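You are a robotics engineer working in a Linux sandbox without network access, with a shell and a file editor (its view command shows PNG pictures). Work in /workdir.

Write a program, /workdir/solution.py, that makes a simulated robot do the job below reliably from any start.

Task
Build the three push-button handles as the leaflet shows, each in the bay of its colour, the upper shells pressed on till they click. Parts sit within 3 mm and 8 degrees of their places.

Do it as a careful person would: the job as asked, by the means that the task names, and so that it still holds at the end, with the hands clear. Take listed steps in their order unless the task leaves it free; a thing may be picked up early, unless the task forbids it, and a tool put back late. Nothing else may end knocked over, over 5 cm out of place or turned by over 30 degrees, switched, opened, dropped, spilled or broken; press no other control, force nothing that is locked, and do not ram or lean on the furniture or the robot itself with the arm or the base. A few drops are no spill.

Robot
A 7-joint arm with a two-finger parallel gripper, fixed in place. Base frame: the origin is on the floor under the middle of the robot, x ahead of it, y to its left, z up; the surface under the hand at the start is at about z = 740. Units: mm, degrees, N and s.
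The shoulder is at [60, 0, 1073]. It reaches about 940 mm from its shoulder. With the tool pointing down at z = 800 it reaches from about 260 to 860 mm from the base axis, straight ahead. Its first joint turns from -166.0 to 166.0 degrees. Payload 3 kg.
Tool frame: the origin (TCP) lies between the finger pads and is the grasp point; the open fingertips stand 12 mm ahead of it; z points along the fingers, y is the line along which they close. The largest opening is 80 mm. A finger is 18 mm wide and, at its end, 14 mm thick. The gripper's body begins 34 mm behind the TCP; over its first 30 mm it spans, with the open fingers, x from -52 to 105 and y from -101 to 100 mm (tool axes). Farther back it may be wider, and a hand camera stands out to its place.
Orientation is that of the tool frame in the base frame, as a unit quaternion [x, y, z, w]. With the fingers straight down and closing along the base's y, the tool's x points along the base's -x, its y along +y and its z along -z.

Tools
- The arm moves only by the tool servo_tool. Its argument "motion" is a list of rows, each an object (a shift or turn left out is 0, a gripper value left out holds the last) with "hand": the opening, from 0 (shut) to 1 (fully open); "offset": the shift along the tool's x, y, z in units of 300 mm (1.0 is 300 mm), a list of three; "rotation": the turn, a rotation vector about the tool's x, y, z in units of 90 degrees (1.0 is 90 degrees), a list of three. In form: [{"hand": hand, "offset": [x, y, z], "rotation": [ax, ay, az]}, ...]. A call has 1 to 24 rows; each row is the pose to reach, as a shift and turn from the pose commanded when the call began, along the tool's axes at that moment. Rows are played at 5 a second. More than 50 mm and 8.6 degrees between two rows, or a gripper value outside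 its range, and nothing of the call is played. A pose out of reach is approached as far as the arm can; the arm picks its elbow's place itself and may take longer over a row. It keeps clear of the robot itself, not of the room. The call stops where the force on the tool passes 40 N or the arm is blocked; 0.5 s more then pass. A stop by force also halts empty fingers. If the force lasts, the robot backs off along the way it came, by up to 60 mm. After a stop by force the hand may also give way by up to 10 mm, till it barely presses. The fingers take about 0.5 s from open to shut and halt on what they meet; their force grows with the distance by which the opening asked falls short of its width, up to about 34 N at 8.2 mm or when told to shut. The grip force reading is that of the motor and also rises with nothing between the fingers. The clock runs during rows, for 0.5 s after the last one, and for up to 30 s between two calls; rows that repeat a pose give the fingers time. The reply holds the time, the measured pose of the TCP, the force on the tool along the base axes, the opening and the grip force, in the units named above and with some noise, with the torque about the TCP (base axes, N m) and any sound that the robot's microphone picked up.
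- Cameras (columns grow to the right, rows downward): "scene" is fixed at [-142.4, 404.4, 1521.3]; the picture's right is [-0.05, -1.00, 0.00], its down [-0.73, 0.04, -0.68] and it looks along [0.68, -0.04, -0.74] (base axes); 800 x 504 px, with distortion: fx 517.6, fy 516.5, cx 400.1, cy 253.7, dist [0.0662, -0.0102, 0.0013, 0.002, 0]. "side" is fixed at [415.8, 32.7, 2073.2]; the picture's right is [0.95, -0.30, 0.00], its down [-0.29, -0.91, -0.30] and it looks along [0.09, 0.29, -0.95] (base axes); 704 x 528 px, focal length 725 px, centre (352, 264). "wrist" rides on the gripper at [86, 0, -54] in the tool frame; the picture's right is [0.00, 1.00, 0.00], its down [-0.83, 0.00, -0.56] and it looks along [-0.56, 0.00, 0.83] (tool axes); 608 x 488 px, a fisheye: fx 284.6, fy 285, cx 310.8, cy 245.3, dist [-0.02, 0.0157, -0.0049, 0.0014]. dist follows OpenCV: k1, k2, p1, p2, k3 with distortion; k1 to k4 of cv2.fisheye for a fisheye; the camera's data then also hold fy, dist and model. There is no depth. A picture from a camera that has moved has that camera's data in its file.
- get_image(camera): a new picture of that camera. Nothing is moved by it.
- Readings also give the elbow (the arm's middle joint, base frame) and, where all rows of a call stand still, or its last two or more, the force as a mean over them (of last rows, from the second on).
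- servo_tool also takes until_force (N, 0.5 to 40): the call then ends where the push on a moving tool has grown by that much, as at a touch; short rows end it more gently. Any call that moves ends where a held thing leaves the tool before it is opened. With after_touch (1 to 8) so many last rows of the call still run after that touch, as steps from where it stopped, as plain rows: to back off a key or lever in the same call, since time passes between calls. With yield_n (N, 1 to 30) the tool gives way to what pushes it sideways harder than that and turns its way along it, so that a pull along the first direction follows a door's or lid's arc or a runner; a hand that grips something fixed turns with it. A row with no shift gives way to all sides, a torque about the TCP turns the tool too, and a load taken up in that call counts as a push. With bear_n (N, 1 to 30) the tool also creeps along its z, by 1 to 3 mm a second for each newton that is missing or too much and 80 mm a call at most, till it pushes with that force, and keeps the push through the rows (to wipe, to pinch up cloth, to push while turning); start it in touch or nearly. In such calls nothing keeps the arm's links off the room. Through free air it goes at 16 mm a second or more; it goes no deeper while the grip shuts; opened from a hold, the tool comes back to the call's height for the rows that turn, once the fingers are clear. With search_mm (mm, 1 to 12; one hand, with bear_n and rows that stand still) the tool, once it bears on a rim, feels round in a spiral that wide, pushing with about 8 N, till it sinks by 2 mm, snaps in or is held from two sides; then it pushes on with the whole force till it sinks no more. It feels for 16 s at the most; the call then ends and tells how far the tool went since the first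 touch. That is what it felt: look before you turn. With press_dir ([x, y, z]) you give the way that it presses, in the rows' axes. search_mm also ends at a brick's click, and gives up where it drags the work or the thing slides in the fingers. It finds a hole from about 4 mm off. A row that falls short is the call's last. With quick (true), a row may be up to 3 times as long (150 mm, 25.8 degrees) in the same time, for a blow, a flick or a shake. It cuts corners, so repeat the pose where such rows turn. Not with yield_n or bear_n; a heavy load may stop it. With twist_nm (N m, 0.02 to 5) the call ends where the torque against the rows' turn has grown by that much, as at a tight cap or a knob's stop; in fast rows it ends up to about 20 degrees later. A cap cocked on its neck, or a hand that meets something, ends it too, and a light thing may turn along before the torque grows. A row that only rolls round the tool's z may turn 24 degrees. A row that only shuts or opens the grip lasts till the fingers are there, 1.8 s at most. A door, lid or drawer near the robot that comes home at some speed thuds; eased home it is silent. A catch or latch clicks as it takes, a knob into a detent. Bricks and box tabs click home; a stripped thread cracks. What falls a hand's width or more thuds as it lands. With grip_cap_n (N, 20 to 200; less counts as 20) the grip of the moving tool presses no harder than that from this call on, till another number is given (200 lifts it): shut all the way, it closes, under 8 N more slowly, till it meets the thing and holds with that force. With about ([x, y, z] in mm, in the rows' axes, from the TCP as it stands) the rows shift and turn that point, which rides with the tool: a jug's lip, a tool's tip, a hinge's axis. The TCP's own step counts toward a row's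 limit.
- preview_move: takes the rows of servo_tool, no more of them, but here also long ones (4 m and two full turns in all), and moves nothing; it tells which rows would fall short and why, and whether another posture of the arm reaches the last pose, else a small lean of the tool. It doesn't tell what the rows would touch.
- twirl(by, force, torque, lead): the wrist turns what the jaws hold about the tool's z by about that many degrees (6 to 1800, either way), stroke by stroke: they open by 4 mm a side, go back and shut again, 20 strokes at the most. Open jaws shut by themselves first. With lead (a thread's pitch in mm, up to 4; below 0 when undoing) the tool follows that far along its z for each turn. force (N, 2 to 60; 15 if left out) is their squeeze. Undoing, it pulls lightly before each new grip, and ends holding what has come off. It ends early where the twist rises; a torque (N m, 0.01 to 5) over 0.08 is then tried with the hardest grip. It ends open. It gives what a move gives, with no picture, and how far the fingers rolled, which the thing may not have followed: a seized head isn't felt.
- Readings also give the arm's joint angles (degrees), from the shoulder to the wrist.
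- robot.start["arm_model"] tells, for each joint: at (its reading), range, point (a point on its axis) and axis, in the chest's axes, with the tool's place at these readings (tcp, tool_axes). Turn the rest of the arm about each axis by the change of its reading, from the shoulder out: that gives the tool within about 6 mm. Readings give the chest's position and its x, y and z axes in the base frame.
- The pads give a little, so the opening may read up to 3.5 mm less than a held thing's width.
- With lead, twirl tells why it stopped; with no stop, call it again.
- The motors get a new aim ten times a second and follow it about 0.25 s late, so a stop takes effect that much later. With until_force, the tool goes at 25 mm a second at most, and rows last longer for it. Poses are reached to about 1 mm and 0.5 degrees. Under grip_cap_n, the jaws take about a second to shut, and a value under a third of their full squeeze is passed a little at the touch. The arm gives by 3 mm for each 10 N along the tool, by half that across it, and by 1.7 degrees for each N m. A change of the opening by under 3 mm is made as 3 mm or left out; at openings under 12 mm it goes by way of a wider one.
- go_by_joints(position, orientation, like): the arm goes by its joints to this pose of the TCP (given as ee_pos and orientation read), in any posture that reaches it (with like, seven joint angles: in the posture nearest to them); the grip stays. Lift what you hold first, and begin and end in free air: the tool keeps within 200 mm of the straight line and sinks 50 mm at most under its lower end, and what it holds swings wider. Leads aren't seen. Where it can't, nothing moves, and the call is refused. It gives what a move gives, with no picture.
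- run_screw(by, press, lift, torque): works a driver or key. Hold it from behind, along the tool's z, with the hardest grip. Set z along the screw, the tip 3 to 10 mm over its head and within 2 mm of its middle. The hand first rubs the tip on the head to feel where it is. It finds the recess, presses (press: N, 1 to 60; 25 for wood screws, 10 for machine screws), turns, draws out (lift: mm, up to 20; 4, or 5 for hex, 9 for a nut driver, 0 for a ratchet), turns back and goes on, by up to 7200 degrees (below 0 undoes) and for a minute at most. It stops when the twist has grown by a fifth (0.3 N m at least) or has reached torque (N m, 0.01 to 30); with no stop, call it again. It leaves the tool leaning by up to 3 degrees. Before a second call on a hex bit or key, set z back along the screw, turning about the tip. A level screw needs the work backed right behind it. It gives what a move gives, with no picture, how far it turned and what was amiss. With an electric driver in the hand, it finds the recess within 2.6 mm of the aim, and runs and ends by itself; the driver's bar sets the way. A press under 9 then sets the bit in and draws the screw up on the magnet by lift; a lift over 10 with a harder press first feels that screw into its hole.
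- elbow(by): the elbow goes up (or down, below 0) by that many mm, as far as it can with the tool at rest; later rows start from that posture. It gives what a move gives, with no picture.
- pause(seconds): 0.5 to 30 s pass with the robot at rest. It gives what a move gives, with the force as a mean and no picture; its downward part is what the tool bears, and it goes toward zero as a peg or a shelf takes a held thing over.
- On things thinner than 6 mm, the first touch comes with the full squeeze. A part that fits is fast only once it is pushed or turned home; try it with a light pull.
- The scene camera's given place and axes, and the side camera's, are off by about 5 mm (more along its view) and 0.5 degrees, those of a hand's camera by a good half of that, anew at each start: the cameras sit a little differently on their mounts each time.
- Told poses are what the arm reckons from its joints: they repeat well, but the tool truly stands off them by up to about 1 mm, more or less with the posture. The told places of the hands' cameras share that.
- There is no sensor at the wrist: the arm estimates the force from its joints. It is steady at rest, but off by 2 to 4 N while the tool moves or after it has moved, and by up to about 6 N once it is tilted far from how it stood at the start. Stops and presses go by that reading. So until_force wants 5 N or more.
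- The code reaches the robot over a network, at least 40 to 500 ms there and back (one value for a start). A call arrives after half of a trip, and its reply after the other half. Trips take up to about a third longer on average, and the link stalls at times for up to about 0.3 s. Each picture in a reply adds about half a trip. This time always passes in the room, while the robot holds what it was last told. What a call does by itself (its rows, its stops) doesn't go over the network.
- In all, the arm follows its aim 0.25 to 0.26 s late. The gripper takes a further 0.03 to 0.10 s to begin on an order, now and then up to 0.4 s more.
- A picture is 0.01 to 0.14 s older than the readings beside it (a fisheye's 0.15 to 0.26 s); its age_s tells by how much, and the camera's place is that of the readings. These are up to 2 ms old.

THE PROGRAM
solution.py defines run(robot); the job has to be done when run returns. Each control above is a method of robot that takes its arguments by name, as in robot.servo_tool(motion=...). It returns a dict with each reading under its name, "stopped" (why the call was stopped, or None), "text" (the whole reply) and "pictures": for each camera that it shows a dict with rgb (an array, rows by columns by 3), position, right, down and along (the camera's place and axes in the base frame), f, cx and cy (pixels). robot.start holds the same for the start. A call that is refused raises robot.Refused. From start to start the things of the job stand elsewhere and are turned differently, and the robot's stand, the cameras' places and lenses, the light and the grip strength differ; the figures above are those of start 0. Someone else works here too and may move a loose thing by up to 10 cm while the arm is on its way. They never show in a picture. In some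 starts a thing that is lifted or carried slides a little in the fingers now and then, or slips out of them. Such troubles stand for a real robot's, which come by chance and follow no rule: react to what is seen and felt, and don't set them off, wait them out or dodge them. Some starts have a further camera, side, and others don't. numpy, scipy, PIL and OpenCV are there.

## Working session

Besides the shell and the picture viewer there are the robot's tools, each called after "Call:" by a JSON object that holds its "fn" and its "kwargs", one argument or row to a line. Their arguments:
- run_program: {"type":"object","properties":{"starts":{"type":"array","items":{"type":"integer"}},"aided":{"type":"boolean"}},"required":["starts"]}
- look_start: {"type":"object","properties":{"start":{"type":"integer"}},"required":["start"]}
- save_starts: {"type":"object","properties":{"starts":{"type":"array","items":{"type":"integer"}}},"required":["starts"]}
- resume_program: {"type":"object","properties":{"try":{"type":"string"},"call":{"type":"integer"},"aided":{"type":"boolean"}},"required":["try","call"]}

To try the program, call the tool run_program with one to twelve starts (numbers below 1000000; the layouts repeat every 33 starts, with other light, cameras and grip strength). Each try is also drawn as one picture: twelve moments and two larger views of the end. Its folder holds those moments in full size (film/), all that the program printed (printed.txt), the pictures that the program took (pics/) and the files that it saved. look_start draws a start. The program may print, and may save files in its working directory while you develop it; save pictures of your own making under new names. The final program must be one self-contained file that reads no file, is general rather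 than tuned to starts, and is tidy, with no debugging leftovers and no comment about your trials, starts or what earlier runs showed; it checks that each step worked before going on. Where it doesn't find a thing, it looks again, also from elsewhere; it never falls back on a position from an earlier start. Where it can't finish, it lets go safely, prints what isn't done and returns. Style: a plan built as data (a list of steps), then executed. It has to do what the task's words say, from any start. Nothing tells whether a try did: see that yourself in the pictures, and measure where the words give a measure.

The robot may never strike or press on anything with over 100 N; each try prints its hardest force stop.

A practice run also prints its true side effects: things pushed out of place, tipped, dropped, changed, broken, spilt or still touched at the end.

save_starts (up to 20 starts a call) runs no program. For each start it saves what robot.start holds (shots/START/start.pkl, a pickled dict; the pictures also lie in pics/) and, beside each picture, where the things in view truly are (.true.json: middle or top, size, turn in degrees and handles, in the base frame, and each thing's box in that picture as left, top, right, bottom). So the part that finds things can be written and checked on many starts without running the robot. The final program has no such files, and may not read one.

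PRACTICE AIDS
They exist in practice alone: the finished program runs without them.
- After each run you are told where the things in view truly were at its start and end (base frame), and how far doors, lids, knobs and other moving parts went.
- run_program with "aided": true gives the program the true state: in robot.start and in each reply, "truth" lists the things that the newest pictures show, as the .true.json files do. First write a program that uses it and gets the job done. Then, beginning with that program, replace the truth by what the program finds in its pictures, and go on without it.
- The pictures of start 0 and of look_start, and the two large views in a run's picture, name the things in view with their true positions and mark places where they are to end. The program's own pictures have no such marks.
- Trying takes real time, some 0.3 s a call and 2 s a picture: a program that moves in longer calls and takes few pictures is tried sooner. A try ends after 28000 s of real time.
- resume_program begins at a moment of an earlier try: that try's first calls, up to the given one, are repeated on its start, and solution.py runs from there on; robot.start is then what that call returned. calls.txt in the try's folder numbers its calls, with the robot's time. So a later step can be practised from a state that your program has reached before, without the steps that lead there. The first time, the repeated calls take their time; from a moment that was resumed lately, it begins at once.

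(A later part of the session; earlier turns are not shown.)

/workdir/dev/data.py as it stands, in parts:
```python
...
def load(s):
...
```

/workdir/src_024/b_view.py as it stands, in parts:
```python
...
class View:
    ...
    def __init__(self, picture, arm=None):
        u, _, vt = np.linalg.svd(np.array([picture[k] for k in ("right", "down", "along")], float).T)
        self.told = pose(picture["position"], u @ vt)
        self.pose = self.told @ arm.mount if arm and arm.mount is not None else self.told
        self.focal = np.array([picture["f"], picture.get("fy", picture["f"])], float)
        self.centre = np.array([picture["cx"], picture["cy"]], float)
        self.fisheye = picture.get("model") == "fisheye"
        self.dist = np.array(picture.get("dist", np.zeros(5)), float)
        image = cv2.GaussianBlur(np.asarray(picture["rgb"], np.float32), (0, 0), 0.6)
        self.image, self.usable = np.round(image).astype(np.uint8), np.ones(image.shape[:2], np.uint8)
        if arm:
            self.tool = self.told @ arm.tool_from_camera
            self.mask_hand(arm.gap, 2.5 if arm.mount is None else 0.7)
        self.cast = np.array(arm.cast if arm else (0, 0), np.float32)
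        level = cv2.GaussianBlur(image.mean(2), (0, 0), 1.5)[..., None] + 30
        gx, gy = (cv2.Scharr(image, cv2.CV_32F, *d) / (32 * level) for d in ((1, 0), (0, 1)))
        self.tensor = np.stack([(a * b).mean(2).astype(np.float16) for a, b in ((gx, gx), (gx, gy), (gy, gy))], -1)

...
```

View /workdir/v/a.png

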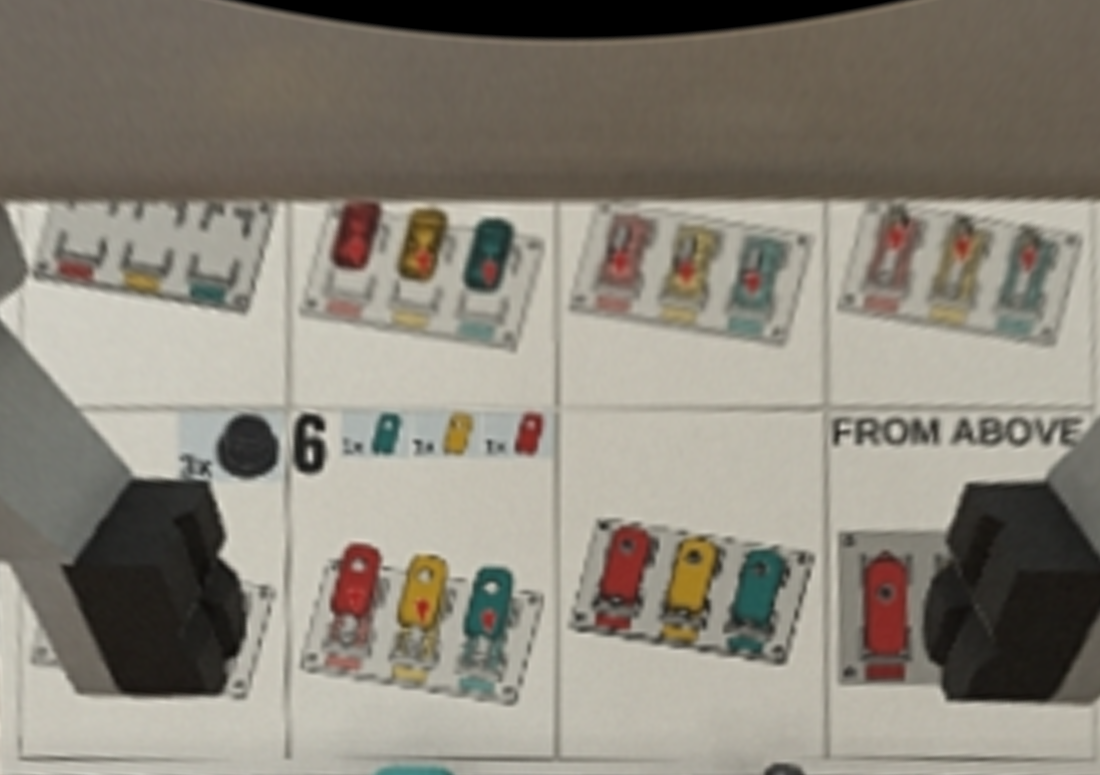

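Call:
{"fn": "run_program", "kwargs": {
  "starts": [1030,1031,1032,1033,1034,1035,1036,1037,1038,1039,1040,1041]
}}

```text
start 1030: the program ran to its end; ended at 1063 s after 704 calls; force stops 0; side effects: none; picture: runs/032_start1030/film.png
truly, at the start (base frame, mm): red lower shell middle [326.0, 684.0, 756.0], turned 131.0 degrees; metal shaft socket middle [720.0, 242.0, 748.0], turned 117.0 degrees; white catch middle [493.0, 468.0, 757.0], turned -156.0 degrees; black push button middle [298.0, 532.0, 750.0], turned 179.0 degrees; yellow lower shell middle [260.0, 726.0, 756.0], turned 152.0 degrees; metal shaft socket middle [493.0, 541.0, 756.0], turned -30.0 degrees; white catch middle [804.0, 474.0, 749.0], turned -136.0 degrees; black push button middle [511.0, 386.0, 749.0], turned 132.0 degrees; teal lower shell middle [397.0, 442.0, 747.0], turned 80.0 degrees; metal shaft socket middle [742.0, 313.0, 748.0], turned 31.0 degrees; white catch middle [583.0, 454.0, 751.0], turned 24.0 degrees; black push button middle [450.0, 396.0, 750.0], turned -43.0 degrees; red upper shell middle [624.0, 600.0, 749.0], turned -61.0 degrees; yellow upper shell middle [544.0, 681.0, 749.0], turned -96.0 degrees; teal upper shell middle [190.0, 471.0, 749.0], turned -152.0 degrees
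truly, at the end (base frame, mm): red lower shell middle [464.0, 588.0, 755.0], turned -45.0 degrees; metal shaft socket middle [535.0, 484.0, 763.0], turned -45.0 degrees; white catch middle [468.0, 592.0, 760.0], turned -45.0 degrees; black push button middle [558.0, 507.0, 772.0], turned -166.0 degrees; yellow lower shell middle [508.0, 544.0, 755.0], turned -45.0 degrees; metal shaft socket middle [447.0, 571.0, 763.0], turned -44.0 degrees; white catch middle [556.0, 505.0, 760.0], turned -45.0 degrees; black push button middle [470.0, 594.0, 772.0], turned 57.0 degrees; teal lower shell middle [552.0, 500.0, 755.0], turned -45.0 degrees; metal shaft socket middle [491.0, 527.0, 763.0], turned -46.0 degrees; white catch middle [512.0, 548.0, 760.0], turned -45.0 degrees; black push button middle [514.0, 550.0, 772.0], turned -26.0 degrees; red upper shell middle [462.0, 585.0, 769.0], turned -45.0 degrees; yellow upper shell middle [506.0, 541.0, 769.0], turned -45.0 degrees; teal upper shell middle [549.0, 498.0, 769.0], turned -45.0 degrees; button board middle [665.0, 396.0, 749.0], turned -45.0 degrees
fit the button in the red bay: the part slipped out of the fingers
the red handle is done
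the yellow handle is done
the teal handle is done

start 1031: the program ran to its end; ended at 1058 s after 661 calls; force stops 0; side effects: none; picture: runs/032_start1031/film.png
truly, at the start (base frame, mm): red lower shell middle [561.0, 524.0, 752.0], turned -125.0 degrees; metal shaft socket middle [778.0, 216.0, 752.0], turned 45.0 degrees; white catch middle [766.0, 338.0, 758.0], turned 62.0 degrees; black push button middle [624.0, 473.0, 750.0], turned -69.0 degrees; yellow lower shell middle [490.0, 318.0, 747.0], turned -111.0 degrees; metal shaft socket middle [595.0, 328.0, 751.0], turned 0.0 degrees; white catch middle [668.0, 501.0, 749.0], turned 129.0 degrees; black push button middle [716.0, 220.0, 759.0], turned 83.0 degrees; teal lower shell middle [483.0, 639.0, 756.0], turned -14.0 degrees; metal shaft socket middle [642.0, 408.0, 756.0], turned 4.0 degrees; white catch middle [623.0, 113.0, 749.0], turned 129.0 degrees; black push button middle [829.0, 224.0, 750.0], turned -130.0 degrees; red upper shell middle [352.0, 354.0, 749.0], turned 127.0 degrees; yellow upper shell middle [432.0, 499.0, 753.0], turned -48.0 degrees; teal upper shell middle [411.0, 733.0, 753.0], turned 112.0 degrees; shell board middle [416.0, 608.0, 744.0], turned -49.0 degrees
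truly, at the end (base frame, mm): red lower shell middle [500.0, 481.0, 755.0], turned -45.0 degrees; metal shaft socket middle [571.0, 377.0, 763.0], turned -45.0 degrees; white catch middle [547.0, 442.0, 760.0], turned -45.0 degrees; black push button middle [505.0, 487.0, 772.0], turned 141.0 degrees; yellow lower shell middle [543.0, 438.0, 755.0], turned -45.0 degrees; metal shaft socket middle [526.0, 421.0, 763.0], turned -45.0 degrees; white catch middle [504.0, 485.0, 760.0], turned -45.0 degrees; black push button middle [549.0, 444.0, 772.0], turned 101.0 degrees; teal lower shell middle [588.0, 393.0, 755.0], turned -45.0 degrees; metal shaft socket middle [483.0, 464.0, 763.0], turned -44.0 degrees; white catch middle [592.0, 398.0, 760.0], turned -45.0 degrees; black push button middle [593.0, 399.0, 772.0], turned -56.0 degrees; red upper shell middle [497.0, 479.0, 769.0], turned -44.0 degrees; yellow upper shell middle [541.0, 435.0, 769.0], turned -46.0 degrees; teal upper shell middle [585.0, 391.0, 769.0], turned -45.0 degrees; button board middle [699.0, 269.0, 749.0], turned -45.0 degrees
put on and press the red upper shell: the part is not where it was expected
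the red handle is done
the yellow handle is done
the teal handle is done

start 1032: the program ran to its end; ended at 1307 s after 751 calls; force stops 0; side effects: none; picture: runs/032_start1032/film.png
truly, at the start (base frame, mm): red lower shell middle [322.0, 390.0, 747.0], turned -132.0 degrees; metal shaft socket middle [656.0, 269.0, 757.0], turned 23.0 degrees; white catch middle [441.0, 371.0, 749.0], turned 2.0 degrees; black push button middle [348.0, 464.0, 750.0], turned 64.0 degrees; yellow lower shell middle [256.0, 604.0, 752.0], turned -129.0 degrees; metal shaft socket middle [667.0, 536.0, 748.0], turned -162.0 degrees; white catch middle [482.0, 236.0, 749.0], turned 153.0 degrees; black push button middle [465.0, 262.0, 749.0], turned -29.0 degrees; teal lower shell middle [558.0, 595.0, 747.0], turned -88.0 degrees; metal shaft socket middle [659.0, 128.0, 748.0], turned 128.0 degrees; white catch middle [593.0, 520.0, 749.0], turned 123.0 degrees; black push button middle [773.0, 405.0, 750.0], turned 159.0 degrees; red upper shell middle [285.0, 489.0, 749.0], turned 145.0 degrees; yellow upper shell middle [465.0, 657.0, 758.0], turned -42.0 degrees; teal upper shell middle [400.0, 590.0, 758.0], turned -145.0 degrees; silver top cap middle [191.0, 707.0, 763.0], turned -45.0 degrees
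truly, at the end (base frame, mm): red lower shell middle [465.0, 517.0, 755.0], turned -45.0 degrees; metal shaft socket middle [448.0, 499.0, 763.0], turned -46.0 degrees; white catch middle [513.0, 478.0, 761.0], turned -45.0 degrees; black push button middle [515.0, 479.0, 772.0], turned -13.0 degrees; yellow lower shell middle [508.0, 473.0, 755.0], turned -45.0 degrees; metal shaft socket middle [493.0, 457.0, 764.0], turned -45.0 degrees; white catch middle [556.0, 433.0, 760.0], turned -45.0 degrees; black push button middle [471.0, 522.0, 772.0], turned -101.0 degrees; teal lower shell middle [552.0, 429.0, 755.0], turned -45.0 degrees; metal shaft socket middle [535.0, 412.0, 763.0], turned -44.0 degrees; white catch middle [469.0, 520.0, 760.0], turned -45.0 degrees; black push button middle [558.0, 435.0, 772.0], turned 150.0 degrees; red upper shell middle [462.0, 514.0, 769.0], turned -45.0 degrees; yellow upper shell middle [506.0, 470.0, 769.0], turned -46.0 degrees; teal upper shell middle [550.0, 426.0, 769.0], turned -45.0 degrees; button board middle [670.0, 275.0, 749.0], turned -40.0 degrees
fit the socket in the yellow bay: the part slipped out of the fingers
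fit the catch in the yellow bay: the part is not where it was expected
fit the button in the yellow bay: the part slipped out of the fingers
the red handle is done
the yellow handle is done
the teal handle is done

start 1033: the program ran to its end; ended at 903 s after 614 calls; force stops 0; side effects: none; picture: runs/032_start1033/film.png
truly, at the start (base frame, mm): red lower shell middle [666.0, 4.0, 756.0], turned 136.0 degrees; metal shaft socket middle [534.0, -442.0, 748.0], turned 0.0 degrees; white catch middle [804.0, -74.0, 749.0], turned 93.0 degrees; black push button middle [785.0, -314.0, 750.0], turned -127.0 degrees; yellow lower shell middle [476.0, 35.0, 747.0], turned 68.0 degrees; metal shaft socket middle [626.0, -157.0, 756.0], turned -93.0 degrees; white catch middle [583.0, -360.0, 758.0], turned 4.0 degrees; black push button middle [714.0, -401.0, 759.0], turned 87.0 degrees; teal lower shell middle [596.0, 90.0, 756.0], turned -90.0 degrees; metal shaft socket middle [736.0, -164.0, 748.0], turned 20.0 degrees; white catch middle [537.0, -134.0, 749.0], turned -116.0 degrees; black push button middle [791.0, -419.0, 750.0], turned -68.0 degrees; red upper shell middle [858.0, 159.0, 749.0], turned -143.0 degrees; yellow upper shell middle [770.0, 60.0, 756.0], turned -57.0 degrees; teal upper shell middle [720.0, 180.0, 757.0], turned -23.0 degrees; silver top cap middle [585.0, 265.0, 763.0], turned -90.0 degrees
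truly, at the end (base frame, mm): red lower shell middle [644.0, -63.0, 755.0], turned -90.0 degrees; metal shaft socket middle [620.0, -187.0, 763.0], turned -90.0 degrees; white catch middle [649.0, -126.0, 760.0], turned -90.0 degrees; black push button middle [652.0, -63.0, 772.0], turned -124.0 degrees; yellow lower shell middle [644.0, -125.0, 755.0], turned -90.0 degrees; metal shaft socket middle [619.0, -125.0, 763.0], turned -90.0 degrees; black push button middle [652.0, -125.0, 772.0], turned 87.0 degrees; teal lower shell middle [644.0, -187.0, 755.0], turned -90.0 degrees; metal shaft socket middle [620.0, -63.0, 763.0], turned -90.0 degrees; white catch middle [650.0, -63.0, 760.0], turned -91.0 degrees; black push button middle [653.0, -187.0, 772.0], turned -78.0 degrees; red upper shell middle [640.0, -63.0, 769.0], turned -90.0 degrees; yellow upper shell middle [640.0, -125.0, 769.0], turned -90.0 degrees; teal upper shell middle [640.0, -187.0, 769.0], turned -90.0 degrees; button board middle [613.0, -323.0, 749.0], turned -92.0 degrees; shell board middle [650.0, 90.0, 744.0], turned -90.0 degrees
the red handle is done
the yellow handle is done
the teal handle is done

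start 1034: the program ran to its end; ended at 1098 s after 753 calls; force stops 0; side effects: none; picture: runs/032_start1034/film.png
truly, at the start (base frame, mm): red lower shell middle [599.0, 104.0, 756.0], turned 118.0 degrees; metal shaft socket middle [509.0, -428.0, 748.0], turned -56.0 degrees; white catch middle [480.0, -52.0, 749.0], turned -22.0 degrees; black push button middle [798.0, -383.0, 750.0], turned 119.0 degrees; yellow lower shell middle [778.0, -91.0, 747.0], turned -167.0 degrees; metal shaft socket middle [660.0, -161.0, 763.0], turned 128.0 degrees; white catch middle [622.0, -307.0, 758.0], turned -48.0 degrees; black push button middle [682.0, -463.0, 750.0], turned -170.0 degrees; teal lower shell middle [794.0, 22.0, 747.0], turned -176.0 degrees; metal shaft socket middle [612.0, -438.0, 753.0], turned -176.0 degrees; white catch middle [743.0, -187.0, 749.0], turned 16.0 degrees; black push button middle [557.0, -44.0, 750.0], turned 16.0 degrees; red upper shell middle [549.0, -160.0, 751.0], turned 114.0 degrees; yellow upper shell middle [640.0, -65.0, 757.0], turned -180.0 degrees; teal upper shell middle [647.0, 185.0, 753.0], turned 96.0 degrees; shell board middle [650.0, 90.0, 744.0], turned -90.0 degrees
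truly, at the end (base frame, mm): red lower shell middle [644.0, -63.0, 755.0], turned -90.0 degrees; metal shaft socket middle [619.0, -187.0, 763.0], turned 140.0 degrees; black push button middle [653.0, -125.0, 772.0], turned 133.0 degrees; yellow lower shell middle [644.0, -125.0, 755.0], turned -90.0 degrees; metal shaft socket middle [620.0, -63.0, 763.0], turned -89.0 degrees; white catch middle [650.0, -188.0, 760.0], turned -90.0 degrees; black push button middle [652.0, -188.0, 772.0], turned -106.0 degrees; teal lower shell middle [644.0, -187.0, 755.0], turned -90.0 degrees; metal shaft socket middle [619.0, -125.0, 763.0], turned -89.0 degrees; white catch middle [650.0, -64.0, 760.0], turned -90.0 degrees; black push button middle [653.0, -63.0, 772.0], turned -169.0 degrees; red upper shell middle [640.0, -63.0, 769.0], turned -90.0 degrees; yellow upper shell middle [640.0, -125.0, 769.0], turned -90.0 degrees; teal upper shell middle [640.0, -187.0, 769.0], turned -90.0 degrees; button board middle [654.0, -352.0, 749.0], turned -92.0 degrees; handle leaflet middle [934.0, -125.0, 873.0], turned -90.0 degrees
fit the socket in the yellow bay: the part slipped out of the fingers
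fit the socket in the teal bay: the part slipped out of the fingers
put on and press the teal upper shell: the part slipped out of the fingers
the red handle is done
the yellow handle is done
the teal handle is done

start 1035: the program ran to its end; ended at 1050 s after 693 calls; force stops 0; side effects: none; picture: runs/032_start1035/film.png
truly, at the start (base frame, mm): red lower shell middle [568.0, 64.0, 752.0], turned 0.0 degrees; metal shaft socket middle [601.0, -195.0, 757.0], turned -97.0 degrees; white catch middle [801.0, 71.0, 749.0], turned -155.0 degrees; black push button middle [534.0, -31.0, 750.0], turned -60.0 degrees; yellow lower shell middle [758.0, -30.0, 747.0], turned 164.0 degrees; metal shaft socket middle [537.0, -196.0, 748.0], turned 97.0 degrees; white catch middle [558.0, -116.0, 758.0], turned -68.0 degrees; black push button middle [657.0, -3.0, 758.0], turned -107.0 degrees; teal lower shell middle [504.0, 333.0, 747.0], turned 0.0 degrees; metal shaft socket middle [805.0, -190.0, 748.0], turned 176.0 degrees; white catch middle [700.0, 19.0, 757.0], turned 178.0 degrees; black push button middle [662.0, -115.0, 759.0], turned -74.0 degrees; red upper shell middle [738.0, 198.0, 758.0], turned 115.0 degrees; yellow upper shell middle [496.0, 107.0, 749.0], turned -147.0 degrees; teal upper shell middle [722.0, 265.0, 758.0], turned -97.0 degrees; button board middle [665.0, -177.0, 749.0], turned -90.0 degrees
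truly, at the end (base frame, mm): red lower shell middle [644.0, 88.0, 755.0], turned -90.0 degrees; metal shaft socket middle [620.0, 25.0, 763.0], turned -90.0 degrees; white catch middle [650.0, -37.0, 760.0], turned -90.0 degrees; black push button middle [652.0, 87.0, 772.0], turned 124.0 degrees; yellow lower shell middle [644.0, 25.0, 755.0], turned -90.0 degrees; metal shaft socket middle [620.0, -37.0, 763.0], turned -177.0 degrees; white catch middle [650.0, 87.0, 760.0], turned -90.0 degrees; black push button middle [652.0, -37.0, 772.0], turned -145.0 degrees; teal lower shell middle [644.0, -37.0, 755.0], turned -90.0 degrees; metal shaft socket middle [620.0, 88.0, 763.0], turned -91.0 degrees; white catch middle [650.0, 26.0, 760.0], turned -90.0 degrees; black push button middle [652.0, 25.0, 772.0], turned -72.0 degrees; red upper shell middle [640.0, 88.0, 769.0], turned -90.0 degrees; yellow upper shell middle [640.0, 25.0, 769.0], turned -90.0 degrees; teal upper shell middle [640.0, -37.0, 769.0], turned -90.0 degrees; button board middle [665.0, -177.0, 749.0], turned -90.0 degrees
the red handle is done
the yellow handle is done
the teal handle is done

start 1036: the program ran to its end; ended at 937 s after 600 calls; force stops 1, the hardest at 40 N; side effects: none; picture: runs/032_start1036/film.png
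truly, at the start (base frame, mm): red lower shell middle [493.0, -25.0, 747.0], turned -178.0 degrees; metal shaft socket middle [623.0, -429.0, 748.0], turned 55.0 degrees; white catch middle [387.0, -284.0, 749.0], turned -87.0 degrees; black push button middle [542.0, -188.0, 750.0], turned 113.0 degrees; yellow lower shell middle [611.0, 40.0, 756.0], turned -59.0 degrees; metal shaft socket middle [560.0, -102.0, 748.0], turned -45.0 degrees; white catch middle [804.0, -50.0, 749.0], turned -77.0 degrees; black push button middle [685.0, -172.0, 758.0], turned -14.0 degrees; teal lower shell middle [730.0, -71.0, 752.0], turned 117.0 degrees; metal shaft socket middle [708.0, -137.0, 752.0], turned -95.0 degrees; white catch middle [490.0, -98.0, 749.0], turned -29.0 degrees; black push button middle [783.0, -247.0, 750.0], turned 60.0 degrees; red upper shell middle [700.0, 118.0, 758.0], turned 88.0 degrees; yellow upper shell middle [774.0, 13.0, 749.0], turned -65.0 degrees; teal upper shell middle [758.0, 205.0, 758.0], turned 77.0 degrees; button board middle [650.0, -290.0, 749.0], turned -90.0 degrees
truly, at the end (base frame, mm): red lower shell middle [644.0, -13.0, 755.0], turned -90.0 degrees; metal shaft socket middle [620.0, -137.0, 763.0], turned -89.0 degrees; white catch middle [650.0, -138.0, 760.0], turned -90.0 degrees; black push button middle [652.0, -75.0, 772.0], turned 129.0 degrees; yellow lower shell middle [644.0, -75.0, 755.0], turned -90.0 degrees; metal shaft socket middle [620.0, -12.0, 763.0], turned -90.0 degrees; white catch middle [650.0, -75.0, 760.0], turned -90.0 degrees; black push button middle [652.0, -138.0, 772.0], turned -34.0 degrees; teal lower shell middle [644.0, -137.0, 755.0], turned -90.0 degrees; metal shaft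 socket middle [620.0, -75.0, 763.0], turned -91.0 degrees; white catch middle [650.0, -13.0, 760.0], turned -90.0 degrees; black push button middle [652.0, -13.0, 772.0], turned 62.0 degrees; red upper shell middle [640.0, -13.0, 769.0], turned -90.0 degrees; yellow upper shell middle [640.0, -75.0, 769.0], turned -90.0 degrees; teal upper shell middle [640.0, -137.0, 769.0], turned -90.0 degrees; button board middle [650.0, -290.0, 749.0], turned -90.0 degrees
the red handle is done
the yellow handle is done
the teal handle is done

start 1037: the program ran to its end; ended at 977 s after 639 calls; force stops 0; side effects: none; picture: runs/032_start1037/film.png
truly, at the start (base frame, mm): red lower shell middle [563.0, 16.0, 755.0], turned 149.0 degrees; metal shaft socket middle [645.0, -124.0, 756.0], turned -52.0 degrees; white catch middle [543.0, -82.0, 749.0], turned 64.0 degrees; black push button middle [597.0, -389.0, 759.0], turned -8.0 degrees; yellow lower shell middle [591.0, 135.0, 756.0], turned 136.0 degrees; metal shaft socket middle [716.0, -187.0, 748.0], turned 170.0 degrees; white catch middle [810.0, -403.0, 749.0], turned -69.0 degrees; black push button middle [618.0, -304.0, 759.0], turned -132.0 degrees; teal lower shell middle [418.0, -47.0, 747.0], turned -8.0 degrees; metal shaft socket middle [625.0, -218.0, 756.0], turned 143.0 degrees; white catch middle [498.0, -463.0, 749.0], turned 128.0 degrees; black push button middle [807.0, -266.0, 750.0], turned -95.0 degrees; red upper shell middle [703.0, 85.0, 758.0], turned 3.0 degrees; yellow upper shell middle [769.0, -93.0, 749.0], turned 170.0 degrees; teal upper shell middle [737.0, 178.0, 758.0], turned -51.0 degrees; shell board middle [649.0, 109.0, 744.0], turned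 -89.0 degrees
truly, at the end (base frame, mm): red lower shell middle [644.0, -63.0, 755.0], turned -90.0 degrees; metal shaft socket middle [619.0, -187.0, 763.0], turned -90.0 degrees; white catch middle [650.0, -62.0, 760.0], turned -90.0 degrees; black push button middle [652.0, -188.0, 772.0], turned -10.0 degrees; yellow lower shell middle [644.0, -125.0, 755.0], turned -90.0 degrees; metal shaft socket middle [620.0, -62.0, 763.0], turned -89.0 degrees; white catch middle [649.0, -187.0, 760.0], turned -89.0 degrees; black push button middle [653.0, -62.0, 772.0], turned 60.0 degrees; teal lower shell middle [644.0, -187.0, 755.0], turned -90.0 degrees; metal shaft socket middle [620.0, -124.0, 763.0], turned -89.0 degrees; white catch middle [650.0, -125.0, 760.0], turned -89.0 degrees; black push button middle [652.0, -125.0, 772.0], turned -73.0 degrees; red upper shell middle [640.0, -63.0, 769.0], turned -90.0 degrees; yellow upper shell middle [640.0, -125.0, 769.0], turned -90.0 degrees; teal upper shell middle [640.0, -187.0, 769.0], turned -90.0 degrees; button board middle [650.0, -340.0, 749.0], turned -90.0 degrees
the red handle is done
the yellow handle is done
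the teal handle is done

start 1038: the program ran to its end; ended at 949 s after 644 calls; force stops 0; side effects: none; picture: runs/032_start1038/film.png
truly, at the start (base frame, mm): red lower shell middle [410.0, 562.0, 756.0], turned -91.0 degrees; metal shaft socket middle [699.0, 452.0, 748.0], turned -98.0 degrees; white catch middle [586.0, 408.0, 757.0], turned -76.0 degrees; black push button middle [555.0, 503.0, 758.0], turned 164.0 degrees; yellow lower shell middle [419.0, 412.0, 752.0], turned -142.0 degrees; metal shaft socket middle [648.0, 497.0, 748.0], turned -112.0 degrees; white catch middle [527.0, 456.0, 757.0], turned -15.0 degrees; black push button middle [673.0, 92.0, 750.0], turned -70.0 degrees; teal lower shell middle [262.0, 412.0, 756.0], turned -161.0 degrees; metal shaft socket middle [751.0, 440.0, 748.0], turned -48.0 degrees; white catch middle [668.0, 303.0, 751.0], turned -21.0 degrees; black push button middle [588.0, 164.0, 759.0], turned -68.0 degrees; red upper shell middle [455.0, 648.0, 749.0], turned -158.0 degrees; yellow upper shell middle [442.0, 282.0, 749.0], turned -8.0 degrees; teal upper shell middle [255.0, 504.0, 758.0], turned 77.0 degrees; shell board middle [327.0, 510.0, 744.0], turned -14.0 degrees
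truly, at the end (base frame, mm): red lower shell middle [500.0, 481.0, 755.0], turned -45.0 degrees; metal shaft socket middle [526.0, 420.0, 763.0], turned -44.0 degrees; white catch middle [592.0, 398.0, 760.0], turned -45.0 degrees; black push button middle [506.0, 487.0, 772.0], turned 179.0 degrees; yellow lower shell middle [544.0, 437.0, 755.0], turned -45.0 degrees; metal shaft socket middle [483.0, 464.0, 763.0], turned -45.0 degrees; white catch middle [504.0, 485.0, 760.0], turned -45.0 degrees; black push button middle [594.0, 400.0, 772.0], turned 6.0 degrees; teal lower shell middle [588.0, 393.0, 755.0], turned -45.0 degrees; metal shaft socket middle [571.0, 376.0, 763.0], turned -46.0 degrees; white catch middle [548.0, 441.0, 760.0], turned -45.0 degrees; black push button middle [550.0, 443.0, 772.0], turned -50.0 degrees; red upper shell middle [498.0, 479.0, 769.0], turned -45.0 degrees; yellow upper shell middle [541.0, 435.0, 769.0], turned -45.0 degrees; teal upper shell middle [585.0, 391.0, 769.0], turned -45.0 degrees; button board middle [620.0, 182.0, 749.0], turned -35.0 degrees
the red handle is done
the yellow handle is done
the teal handle is done

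start 1039: the program ran to its end; ended at 1106 s after 654 calls; force stops 1, the hardest at 40 N; side effects: none; picture: runs/032_start1039/film.png
truly, at the start (base frame, mm): red lower shell middle [474.0, -38.0, 747.0], turned -96.0 degrees; metal shaft socket middle [596.0, -383.0, 752.0], turned 11.0 degrees; white catch middle [419.0, -371.0, 749.0], turned 161.0 degrees; black push button middle [508.0, 92.0, 750.0], turned -164.0 degrees; yellow lower shell middle [562.0, 238.0, 751.0], turned -90.0 degrees; metal shaft socket middle [479.0, -296.0, 748.0], turned 98.0 degrees; white catch middle [682.0, -450.0, 749.0], turned -54.0 degrees; black push button middle [544.0, -187.0, 749.0], turned 135.0 degrees; teal lower shell middle [776.0, 82.0, 753.0], turned 147.0 degrees; metal shaft socket middle [736.0, -113.0, 748.0], turned -150.0 degrees; white catch middle [525.0, -164.0, 749.0], turned -151.0 degrees; black push button middle [557.0, -117.0, 750.0], turned 128.0 degrees; red upper shell middle [827.0, 209.0, 749.0], turned -13.0 degrees; yellow upper shell middle [758.0, -30.0, 749.0], turned -18.0 degrees; teal upper shell middle [683.0, 134.0, 758.0], turned -20.0 degrees
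truly, at the end (base frame, mm): red lower shell middle [644.0, -13.0, 755.0], turned -90.0 degrees; metal shaft socket middle [619.0, -137.0, 763.0], turned -91.0 degrees; white catch middle [649.0, -75.0, 760.0], turned -90.0 degrees; black push button middle [652.0, -75.0, 772.0], turned -167.0 degrees; yellow lower shell middle [644.0, -75.0, 755.0], turned -90.0 degrees; metal shaft socket middle [620.0, -12.0, 763.0], turned -89.0 degrees; white catch middle [650.0, -137.0, 760.0], turned -90.0 degrees; black push button middle [652.0, -137.0, 772.0], turned -174.0 degrees; teal lower shell middle [644.0, -137.0, 755.0], turned -90.0 degrees; metal shaft socket middle [620.0, -75.0, 763.0], turned -90.0 degrees; white catch middle [649.0, -13.0, 760.0], turned -90.0 degrees; black push button middle [652.0, -13.0, 772.0], turned 126.0 degrees; red upper shell middle [640.0, -13.0, 769.0], turned -90.0 degrees; yellow upper shell middle [640.0, -75.0, 769.0], turned -90.0 degrees; teal upper shell middle [640.0, -137.0, 769.0], turned -90.0 degrees; button board middle [647.0, -289.0, 749.0], turned -88.0 degrees
fit the lower in the yellow bay: the part slipped out of the fingers
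the red handle is done
the yellow handle is done
the teal handle is done

start 1040: the program ran to its end; ended at 857 s after 634 calls; force stops 1, the hardest at 40 N; side effects: none; picture: runs/032_start1040/film.png
truly, at the start (base frame, mm): red lower shell middle [364.0, 404.0, 747.0], turned 71.0 degrees; metal shaft socket middle [724.0, 311.0, 757.0], turned -91.0 degrees; white catch middle [492.0, 366.0, 749.0], turned 79.0 degrees; black push button middle [530.0, 584.0, 750.0], turned 3.0 degrees; yellow lower shell middle [398.0, 508.0, 756.0], turned -109.0 degrees; metal shaft socket middle [572.0, 240.0, 748.0], turned -95.0 degrees; white catch middle [686.0, 439.0, 749.0], turned -6.0 degrees; black push button middle [852.0, 288.0, 750.0], turned -91.0 degrees; teal lower shell middle [211.0, 513.0, 747.0], turned 177.0 degrees; metal shaft socket middle [688.0, 271.0, 757.0], turned -129.0 degrees; white catch middle [711.0, 223.0, 758.0], turned 167.0 degrees; black push button middle [650.0, 375.0, 750.0], turned 157.0 degrees; red upper shell middle [429.0, 303.0, 749.0], turned 97.0 degrees; yellow upper shell middle [616.0, 549.0, 749.0], turned 4.0 degrees; teal upper shell middle [363.0, 701.0, 753.0], turned 116.0 degrees; silver top cap middle [226.0, 672.0, 763.0], turned -45.0 degrees
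truly, at the end (base frame, mm): red lower shell middle [500.0, 482.0, 755.0], turned -45.0 degrees; metal shaft socket middle [482.0, 464.0, 763.0], turned -46.0 degrees; white catch middle [547.0, 442.0, 760.0], turned -45.0 degrees; black push button middle [549.0, 444.0, 772.0], turned 15.0 degrees; yellow lower shell middle [543.0, 438.0, 755.0], turned -45.0 degrees; metal shaft socket middle [526.0, 421.0, 763.0], turned -44.0 degrees; white catch middle [504.0, 486.0, 760.0], turned -45.0 degrees; black push button middle [593.0, 400.0, 772.0], turned -44.0 degrees; teal lower shell middle [587.0, 394.0, 755.0], turned -45.0 degrees; metal shaft socket middle [570.0, 377.0, 763.0], turned -45.0 degrees; white catch middle [591.0, 399.0, 760.0], turned -45.0 degrees; black push button middle [505.0, 488.0, 772.0], turned -4.0 degrees; red upper shell middle [497.0, 479.0, 769.0], turned -45.0 degrees; yellow upper shell middle [541.0, 435.0, 769.0], turned -45.0 degrees; teal upper shell middle [585.0, 392.0, 769.0], turned -45.0 degrees; button board middle [701.0, 290.0, 749.0], turned -45.0 degrees
fit the button in the red bay: the part slipped out of the fingers
the red handle is done
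the yellow handle is done
the teal handle is done

start 1041: the program ran to its end; ended at 1028 s after 622 calls; force stops 0; side effects: none; picture: runs/032_start1041/film.png
truly, at the start (base frame, mm): red lower shell middle [428.0, 689.0, 756.0], turned -125.0 degrees; metal shaft socket middle [391.0, 439.0, 748.0], turned 74.0 degrees; white catch middle [796.0, 388.0, 758.0], turned 52.0 degrees; black push button middle [853.0, 298.0, 759.0], turned -7.0 degrees; yellow lower shell middle [636.0, 500.0, 747.0], turned 7.0 degrees; metal shaft socket middle [600.0, 194.0, 748.0], turned -1.0 degrees; white catch middle [547.0, 83.0, 749.0], turned 47.0 degrees; black push button middle [508.0, 286.0, 750.0], turned -73.0 degrees; teal lower shell middle [268.0, 554.0, 752.0], turned -117.0 degrees; metal shaft socket middle [685.0, 422.0, 748.0], turned 165.0 degrees; white catch middle [689.0, 273.0, 758.0], turned -75.0 degrees; black push button middle [653.0, 387.0, 750.0], turned -101.0 degrees; red upper shell middle [349.0, 642.0, 758.0], turned -69.0 degrees; yellow upper shell middle [556.0, 604.0, 751.0], turned -145.0 degrees; teal upper shell middle [452.0, 357.0, 749.0], turned -119.0 degrees
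truly, at the end (base frame, mm): red lower shell middle [500.0, 482.0, 755.0], turned -45.0 degrees; metal shaft socket middle [527.0, 420.0, 763.0], turned -45.0 degrees; white catch middle [548.0, 441.0, 760.0], turned -45.0 degrees; black push button middle [593.0, 400.0, 772.0], turned 20.0 degrees; yellow lower shell middle [544.0, 437.0, 755.0], turned -45.0 degrees; metal shaft socket middle [570.0, 377.0, 763.0], turned -46.0 degrees; white catch middle [591.0, 398.0, 760.0], turned -45.0 degrees; black push button middle [506.0, 488.0, 772.0], turned -56.0 degrees; teal lower shell middle [587.0, 394.0, 755.0], turned -45.0 degrees; metal shaft socket middle [483.0, 465.0, 763.0], turned -47.0 degrees; white catch middle [504.0, 486.0, 760.0], turned -44.0 degrees; black push button middle [550.0, 443.0, 772.0], turned -80.0 degrees; red upper shell middle [497.0, 479.0, 769.0], turned -45.0 degrees; yellow upper shell middle [541.0, 435.0, 769.0], turned -45.0 degrees; teal upper shell middle [585.0, 391.0, 769.0], turned -45.0 degrees; button board middle [739.0, 291.0, 749.0], turned -51.0 degrees
the red handle is done
the yellow handle is done
the teal handle is done
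```

```bash
cd /workdir && cat > /tmp/bays.py <<'E'
import glob, json, numpy as np, cv2, sys
def rect(f,c,half=(55,30),z=764):
    d=json.load(open(f)); im=cv2.imread(f.replace('.json','.png'))
    R=np.array([d['right'],d['down'],d['along']]); p=np.array(d['position'])
    u,v=np.meshgrid(np.arange(half[1],-half[1],-0.3),np.arange(half[0],-half[0],-0.3))
    P=np.stack([c[0]+v,c[1]+u,np.full(u.shape,z)],-1)
    Q=((P-p)@R.T).reshape(-1,1,3)
    K=np.array([[d['f'],0,d['cx']],[0,d['fy'],d['cy']],[0,0,1]])
    px=cv2.fisheye.projectPoints(Q,np.zeros(3),np.zeros(3),K,np.array(d['dist']))[0].reshape(*u.shape,2).astype(np.float32)
    o=cv2.remap(im,px[...,0],px[...,1],cv2.INTER_CUBIC)
    cv2.putText(o,f.split('start')[1][:4]+' '+f.split('/')[-1][:3],(3,14),0,0.5,(255,255,255),1); return o
rows=[]
for run,c in (('032_start1034',(640,-187)),('032_start1034',(640,-125)),('032_start1033',(640,-187)),('032_start1035',(640,-37))):
    good=[]
    for f in sorted(glob.glob(f'runs/{run}/pics/*_wrist.json')):
        d=json.load(open(f)); v=np.array([c[0],c[1],764])-d['position']
        if np.linalg.norm(v)<135 and -v[2]/np.linalg.norm(v)>0.88 and np.dot(d['along'],v)/np.linalg.norm(v)>0.7: good.append(f)
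    print(run,[g.split('/')[-1][:3] for g in good])
    pick=[good[int(k)] for k in np.linspace(len(good)*0.25,len(good)-1,7)]
    rows.append(np.hstack([rect(f,c) for f in pick]))
cv2.imwrite('v/a.png',np.vstack(rows))
E
python3 /tmp/bays.py
```

```text
032_start1034 ['017', '089', '281', '461', '548', '632', '647', '716', '780', '796', '802']
032_start1034 ['085', '115', '140', '231', '385', '520', '604', '641', '716', '780', '796', '802']
032_start1033 ['019', '090', '115', '239', '323', '413', '493', '503', '509', '599', '632', '648', '654']
032_start1035 ['019', '090', '264', '352', '491', '593', '608', '675', '708', '733', '736']
```

View /workdir/v/a.png

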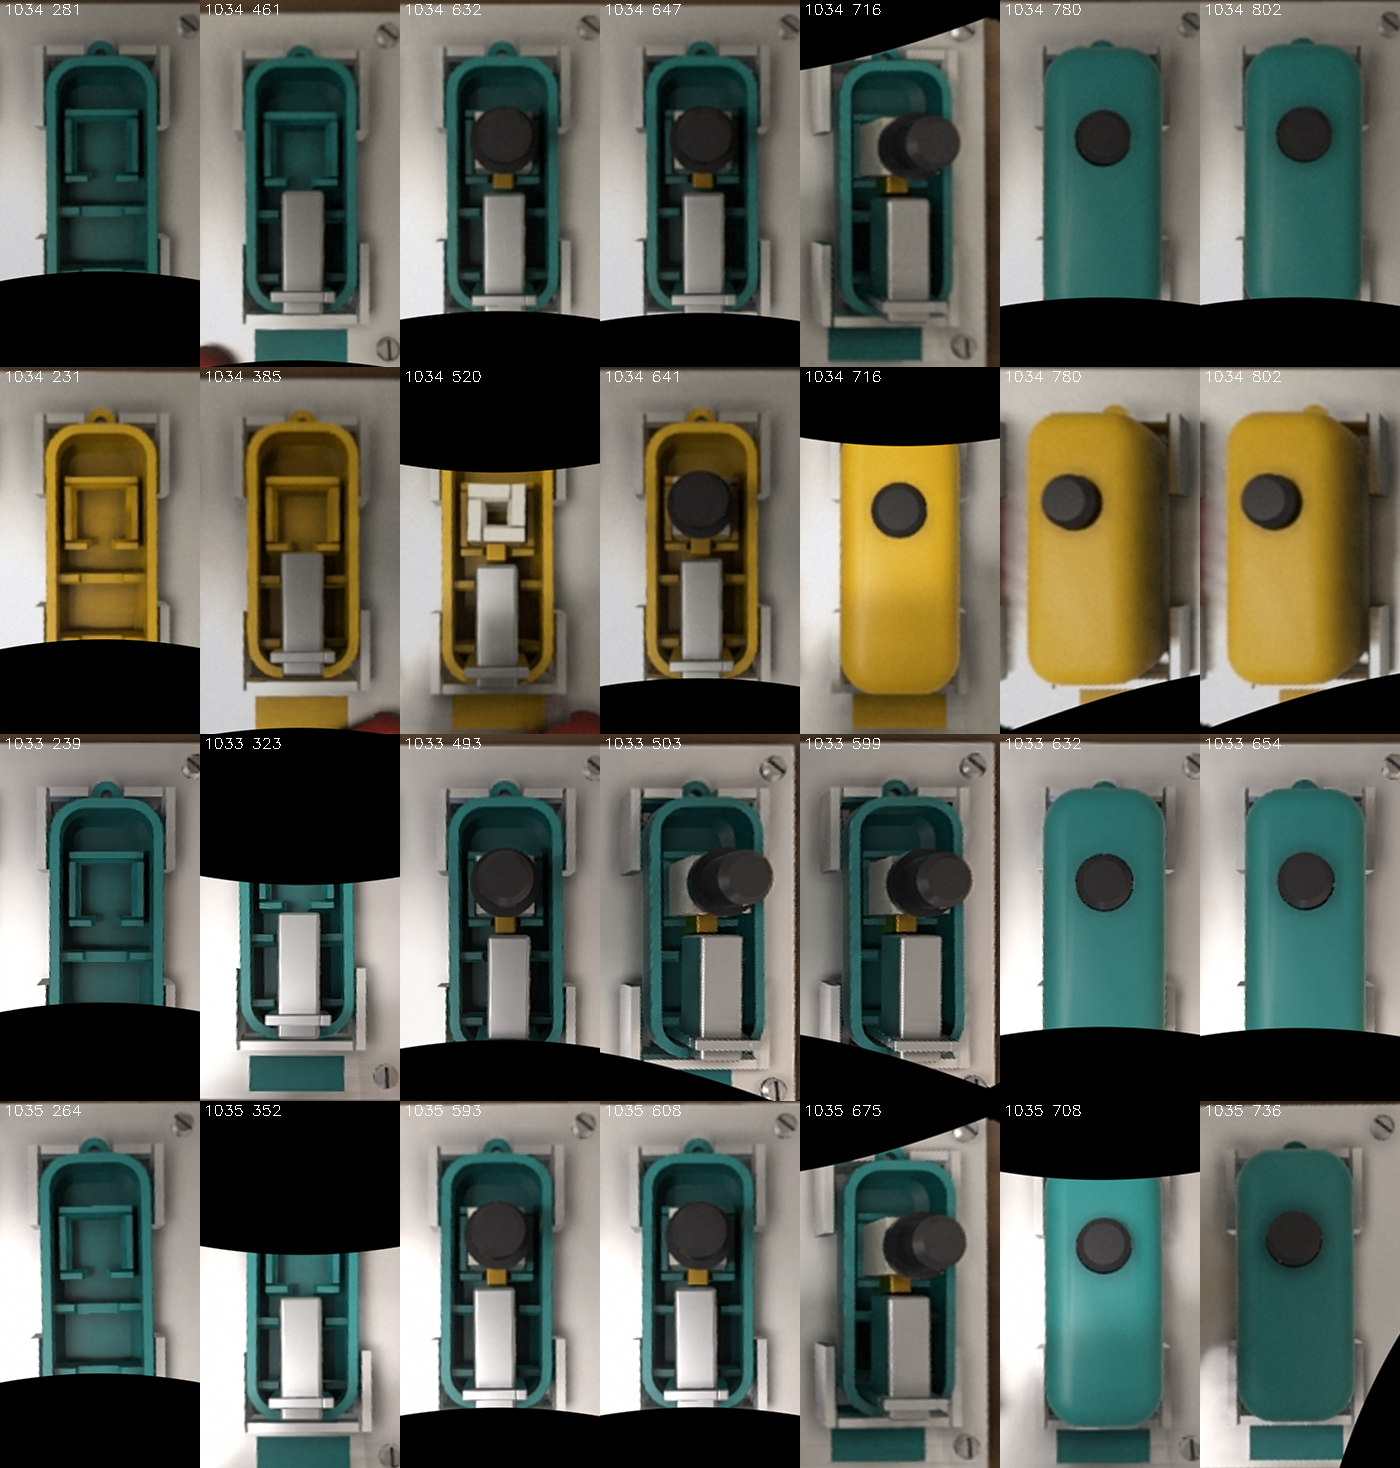

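```bash
cd /workdir && cmp solution.py runs/032_start1041/solution.py && cmp solution.py runs/024_start1020/solution.py && echo "identical to the tested file"; cat runs/024_*/printed.txt runs/032_*/printed.txt | sed 's/.*: //' | sort | uniq -c; grep -l slipped runs/024_*/printed.txt runs/032_*/printed.txt | wc -l; grep -l "expected\|not to be seen" runs/024_*/printed.txt runs/032_*/printed.txt | wc -l
```

```text
identical to the tested file
      1 the part is not to be seen
      6 the part is not where it was expected
      9 the part slipped out of the fingers
      1 the part would not go in
     22 the red handle is done
     22 the teal handle is done
     22 the yellow handle is done
6
7
```

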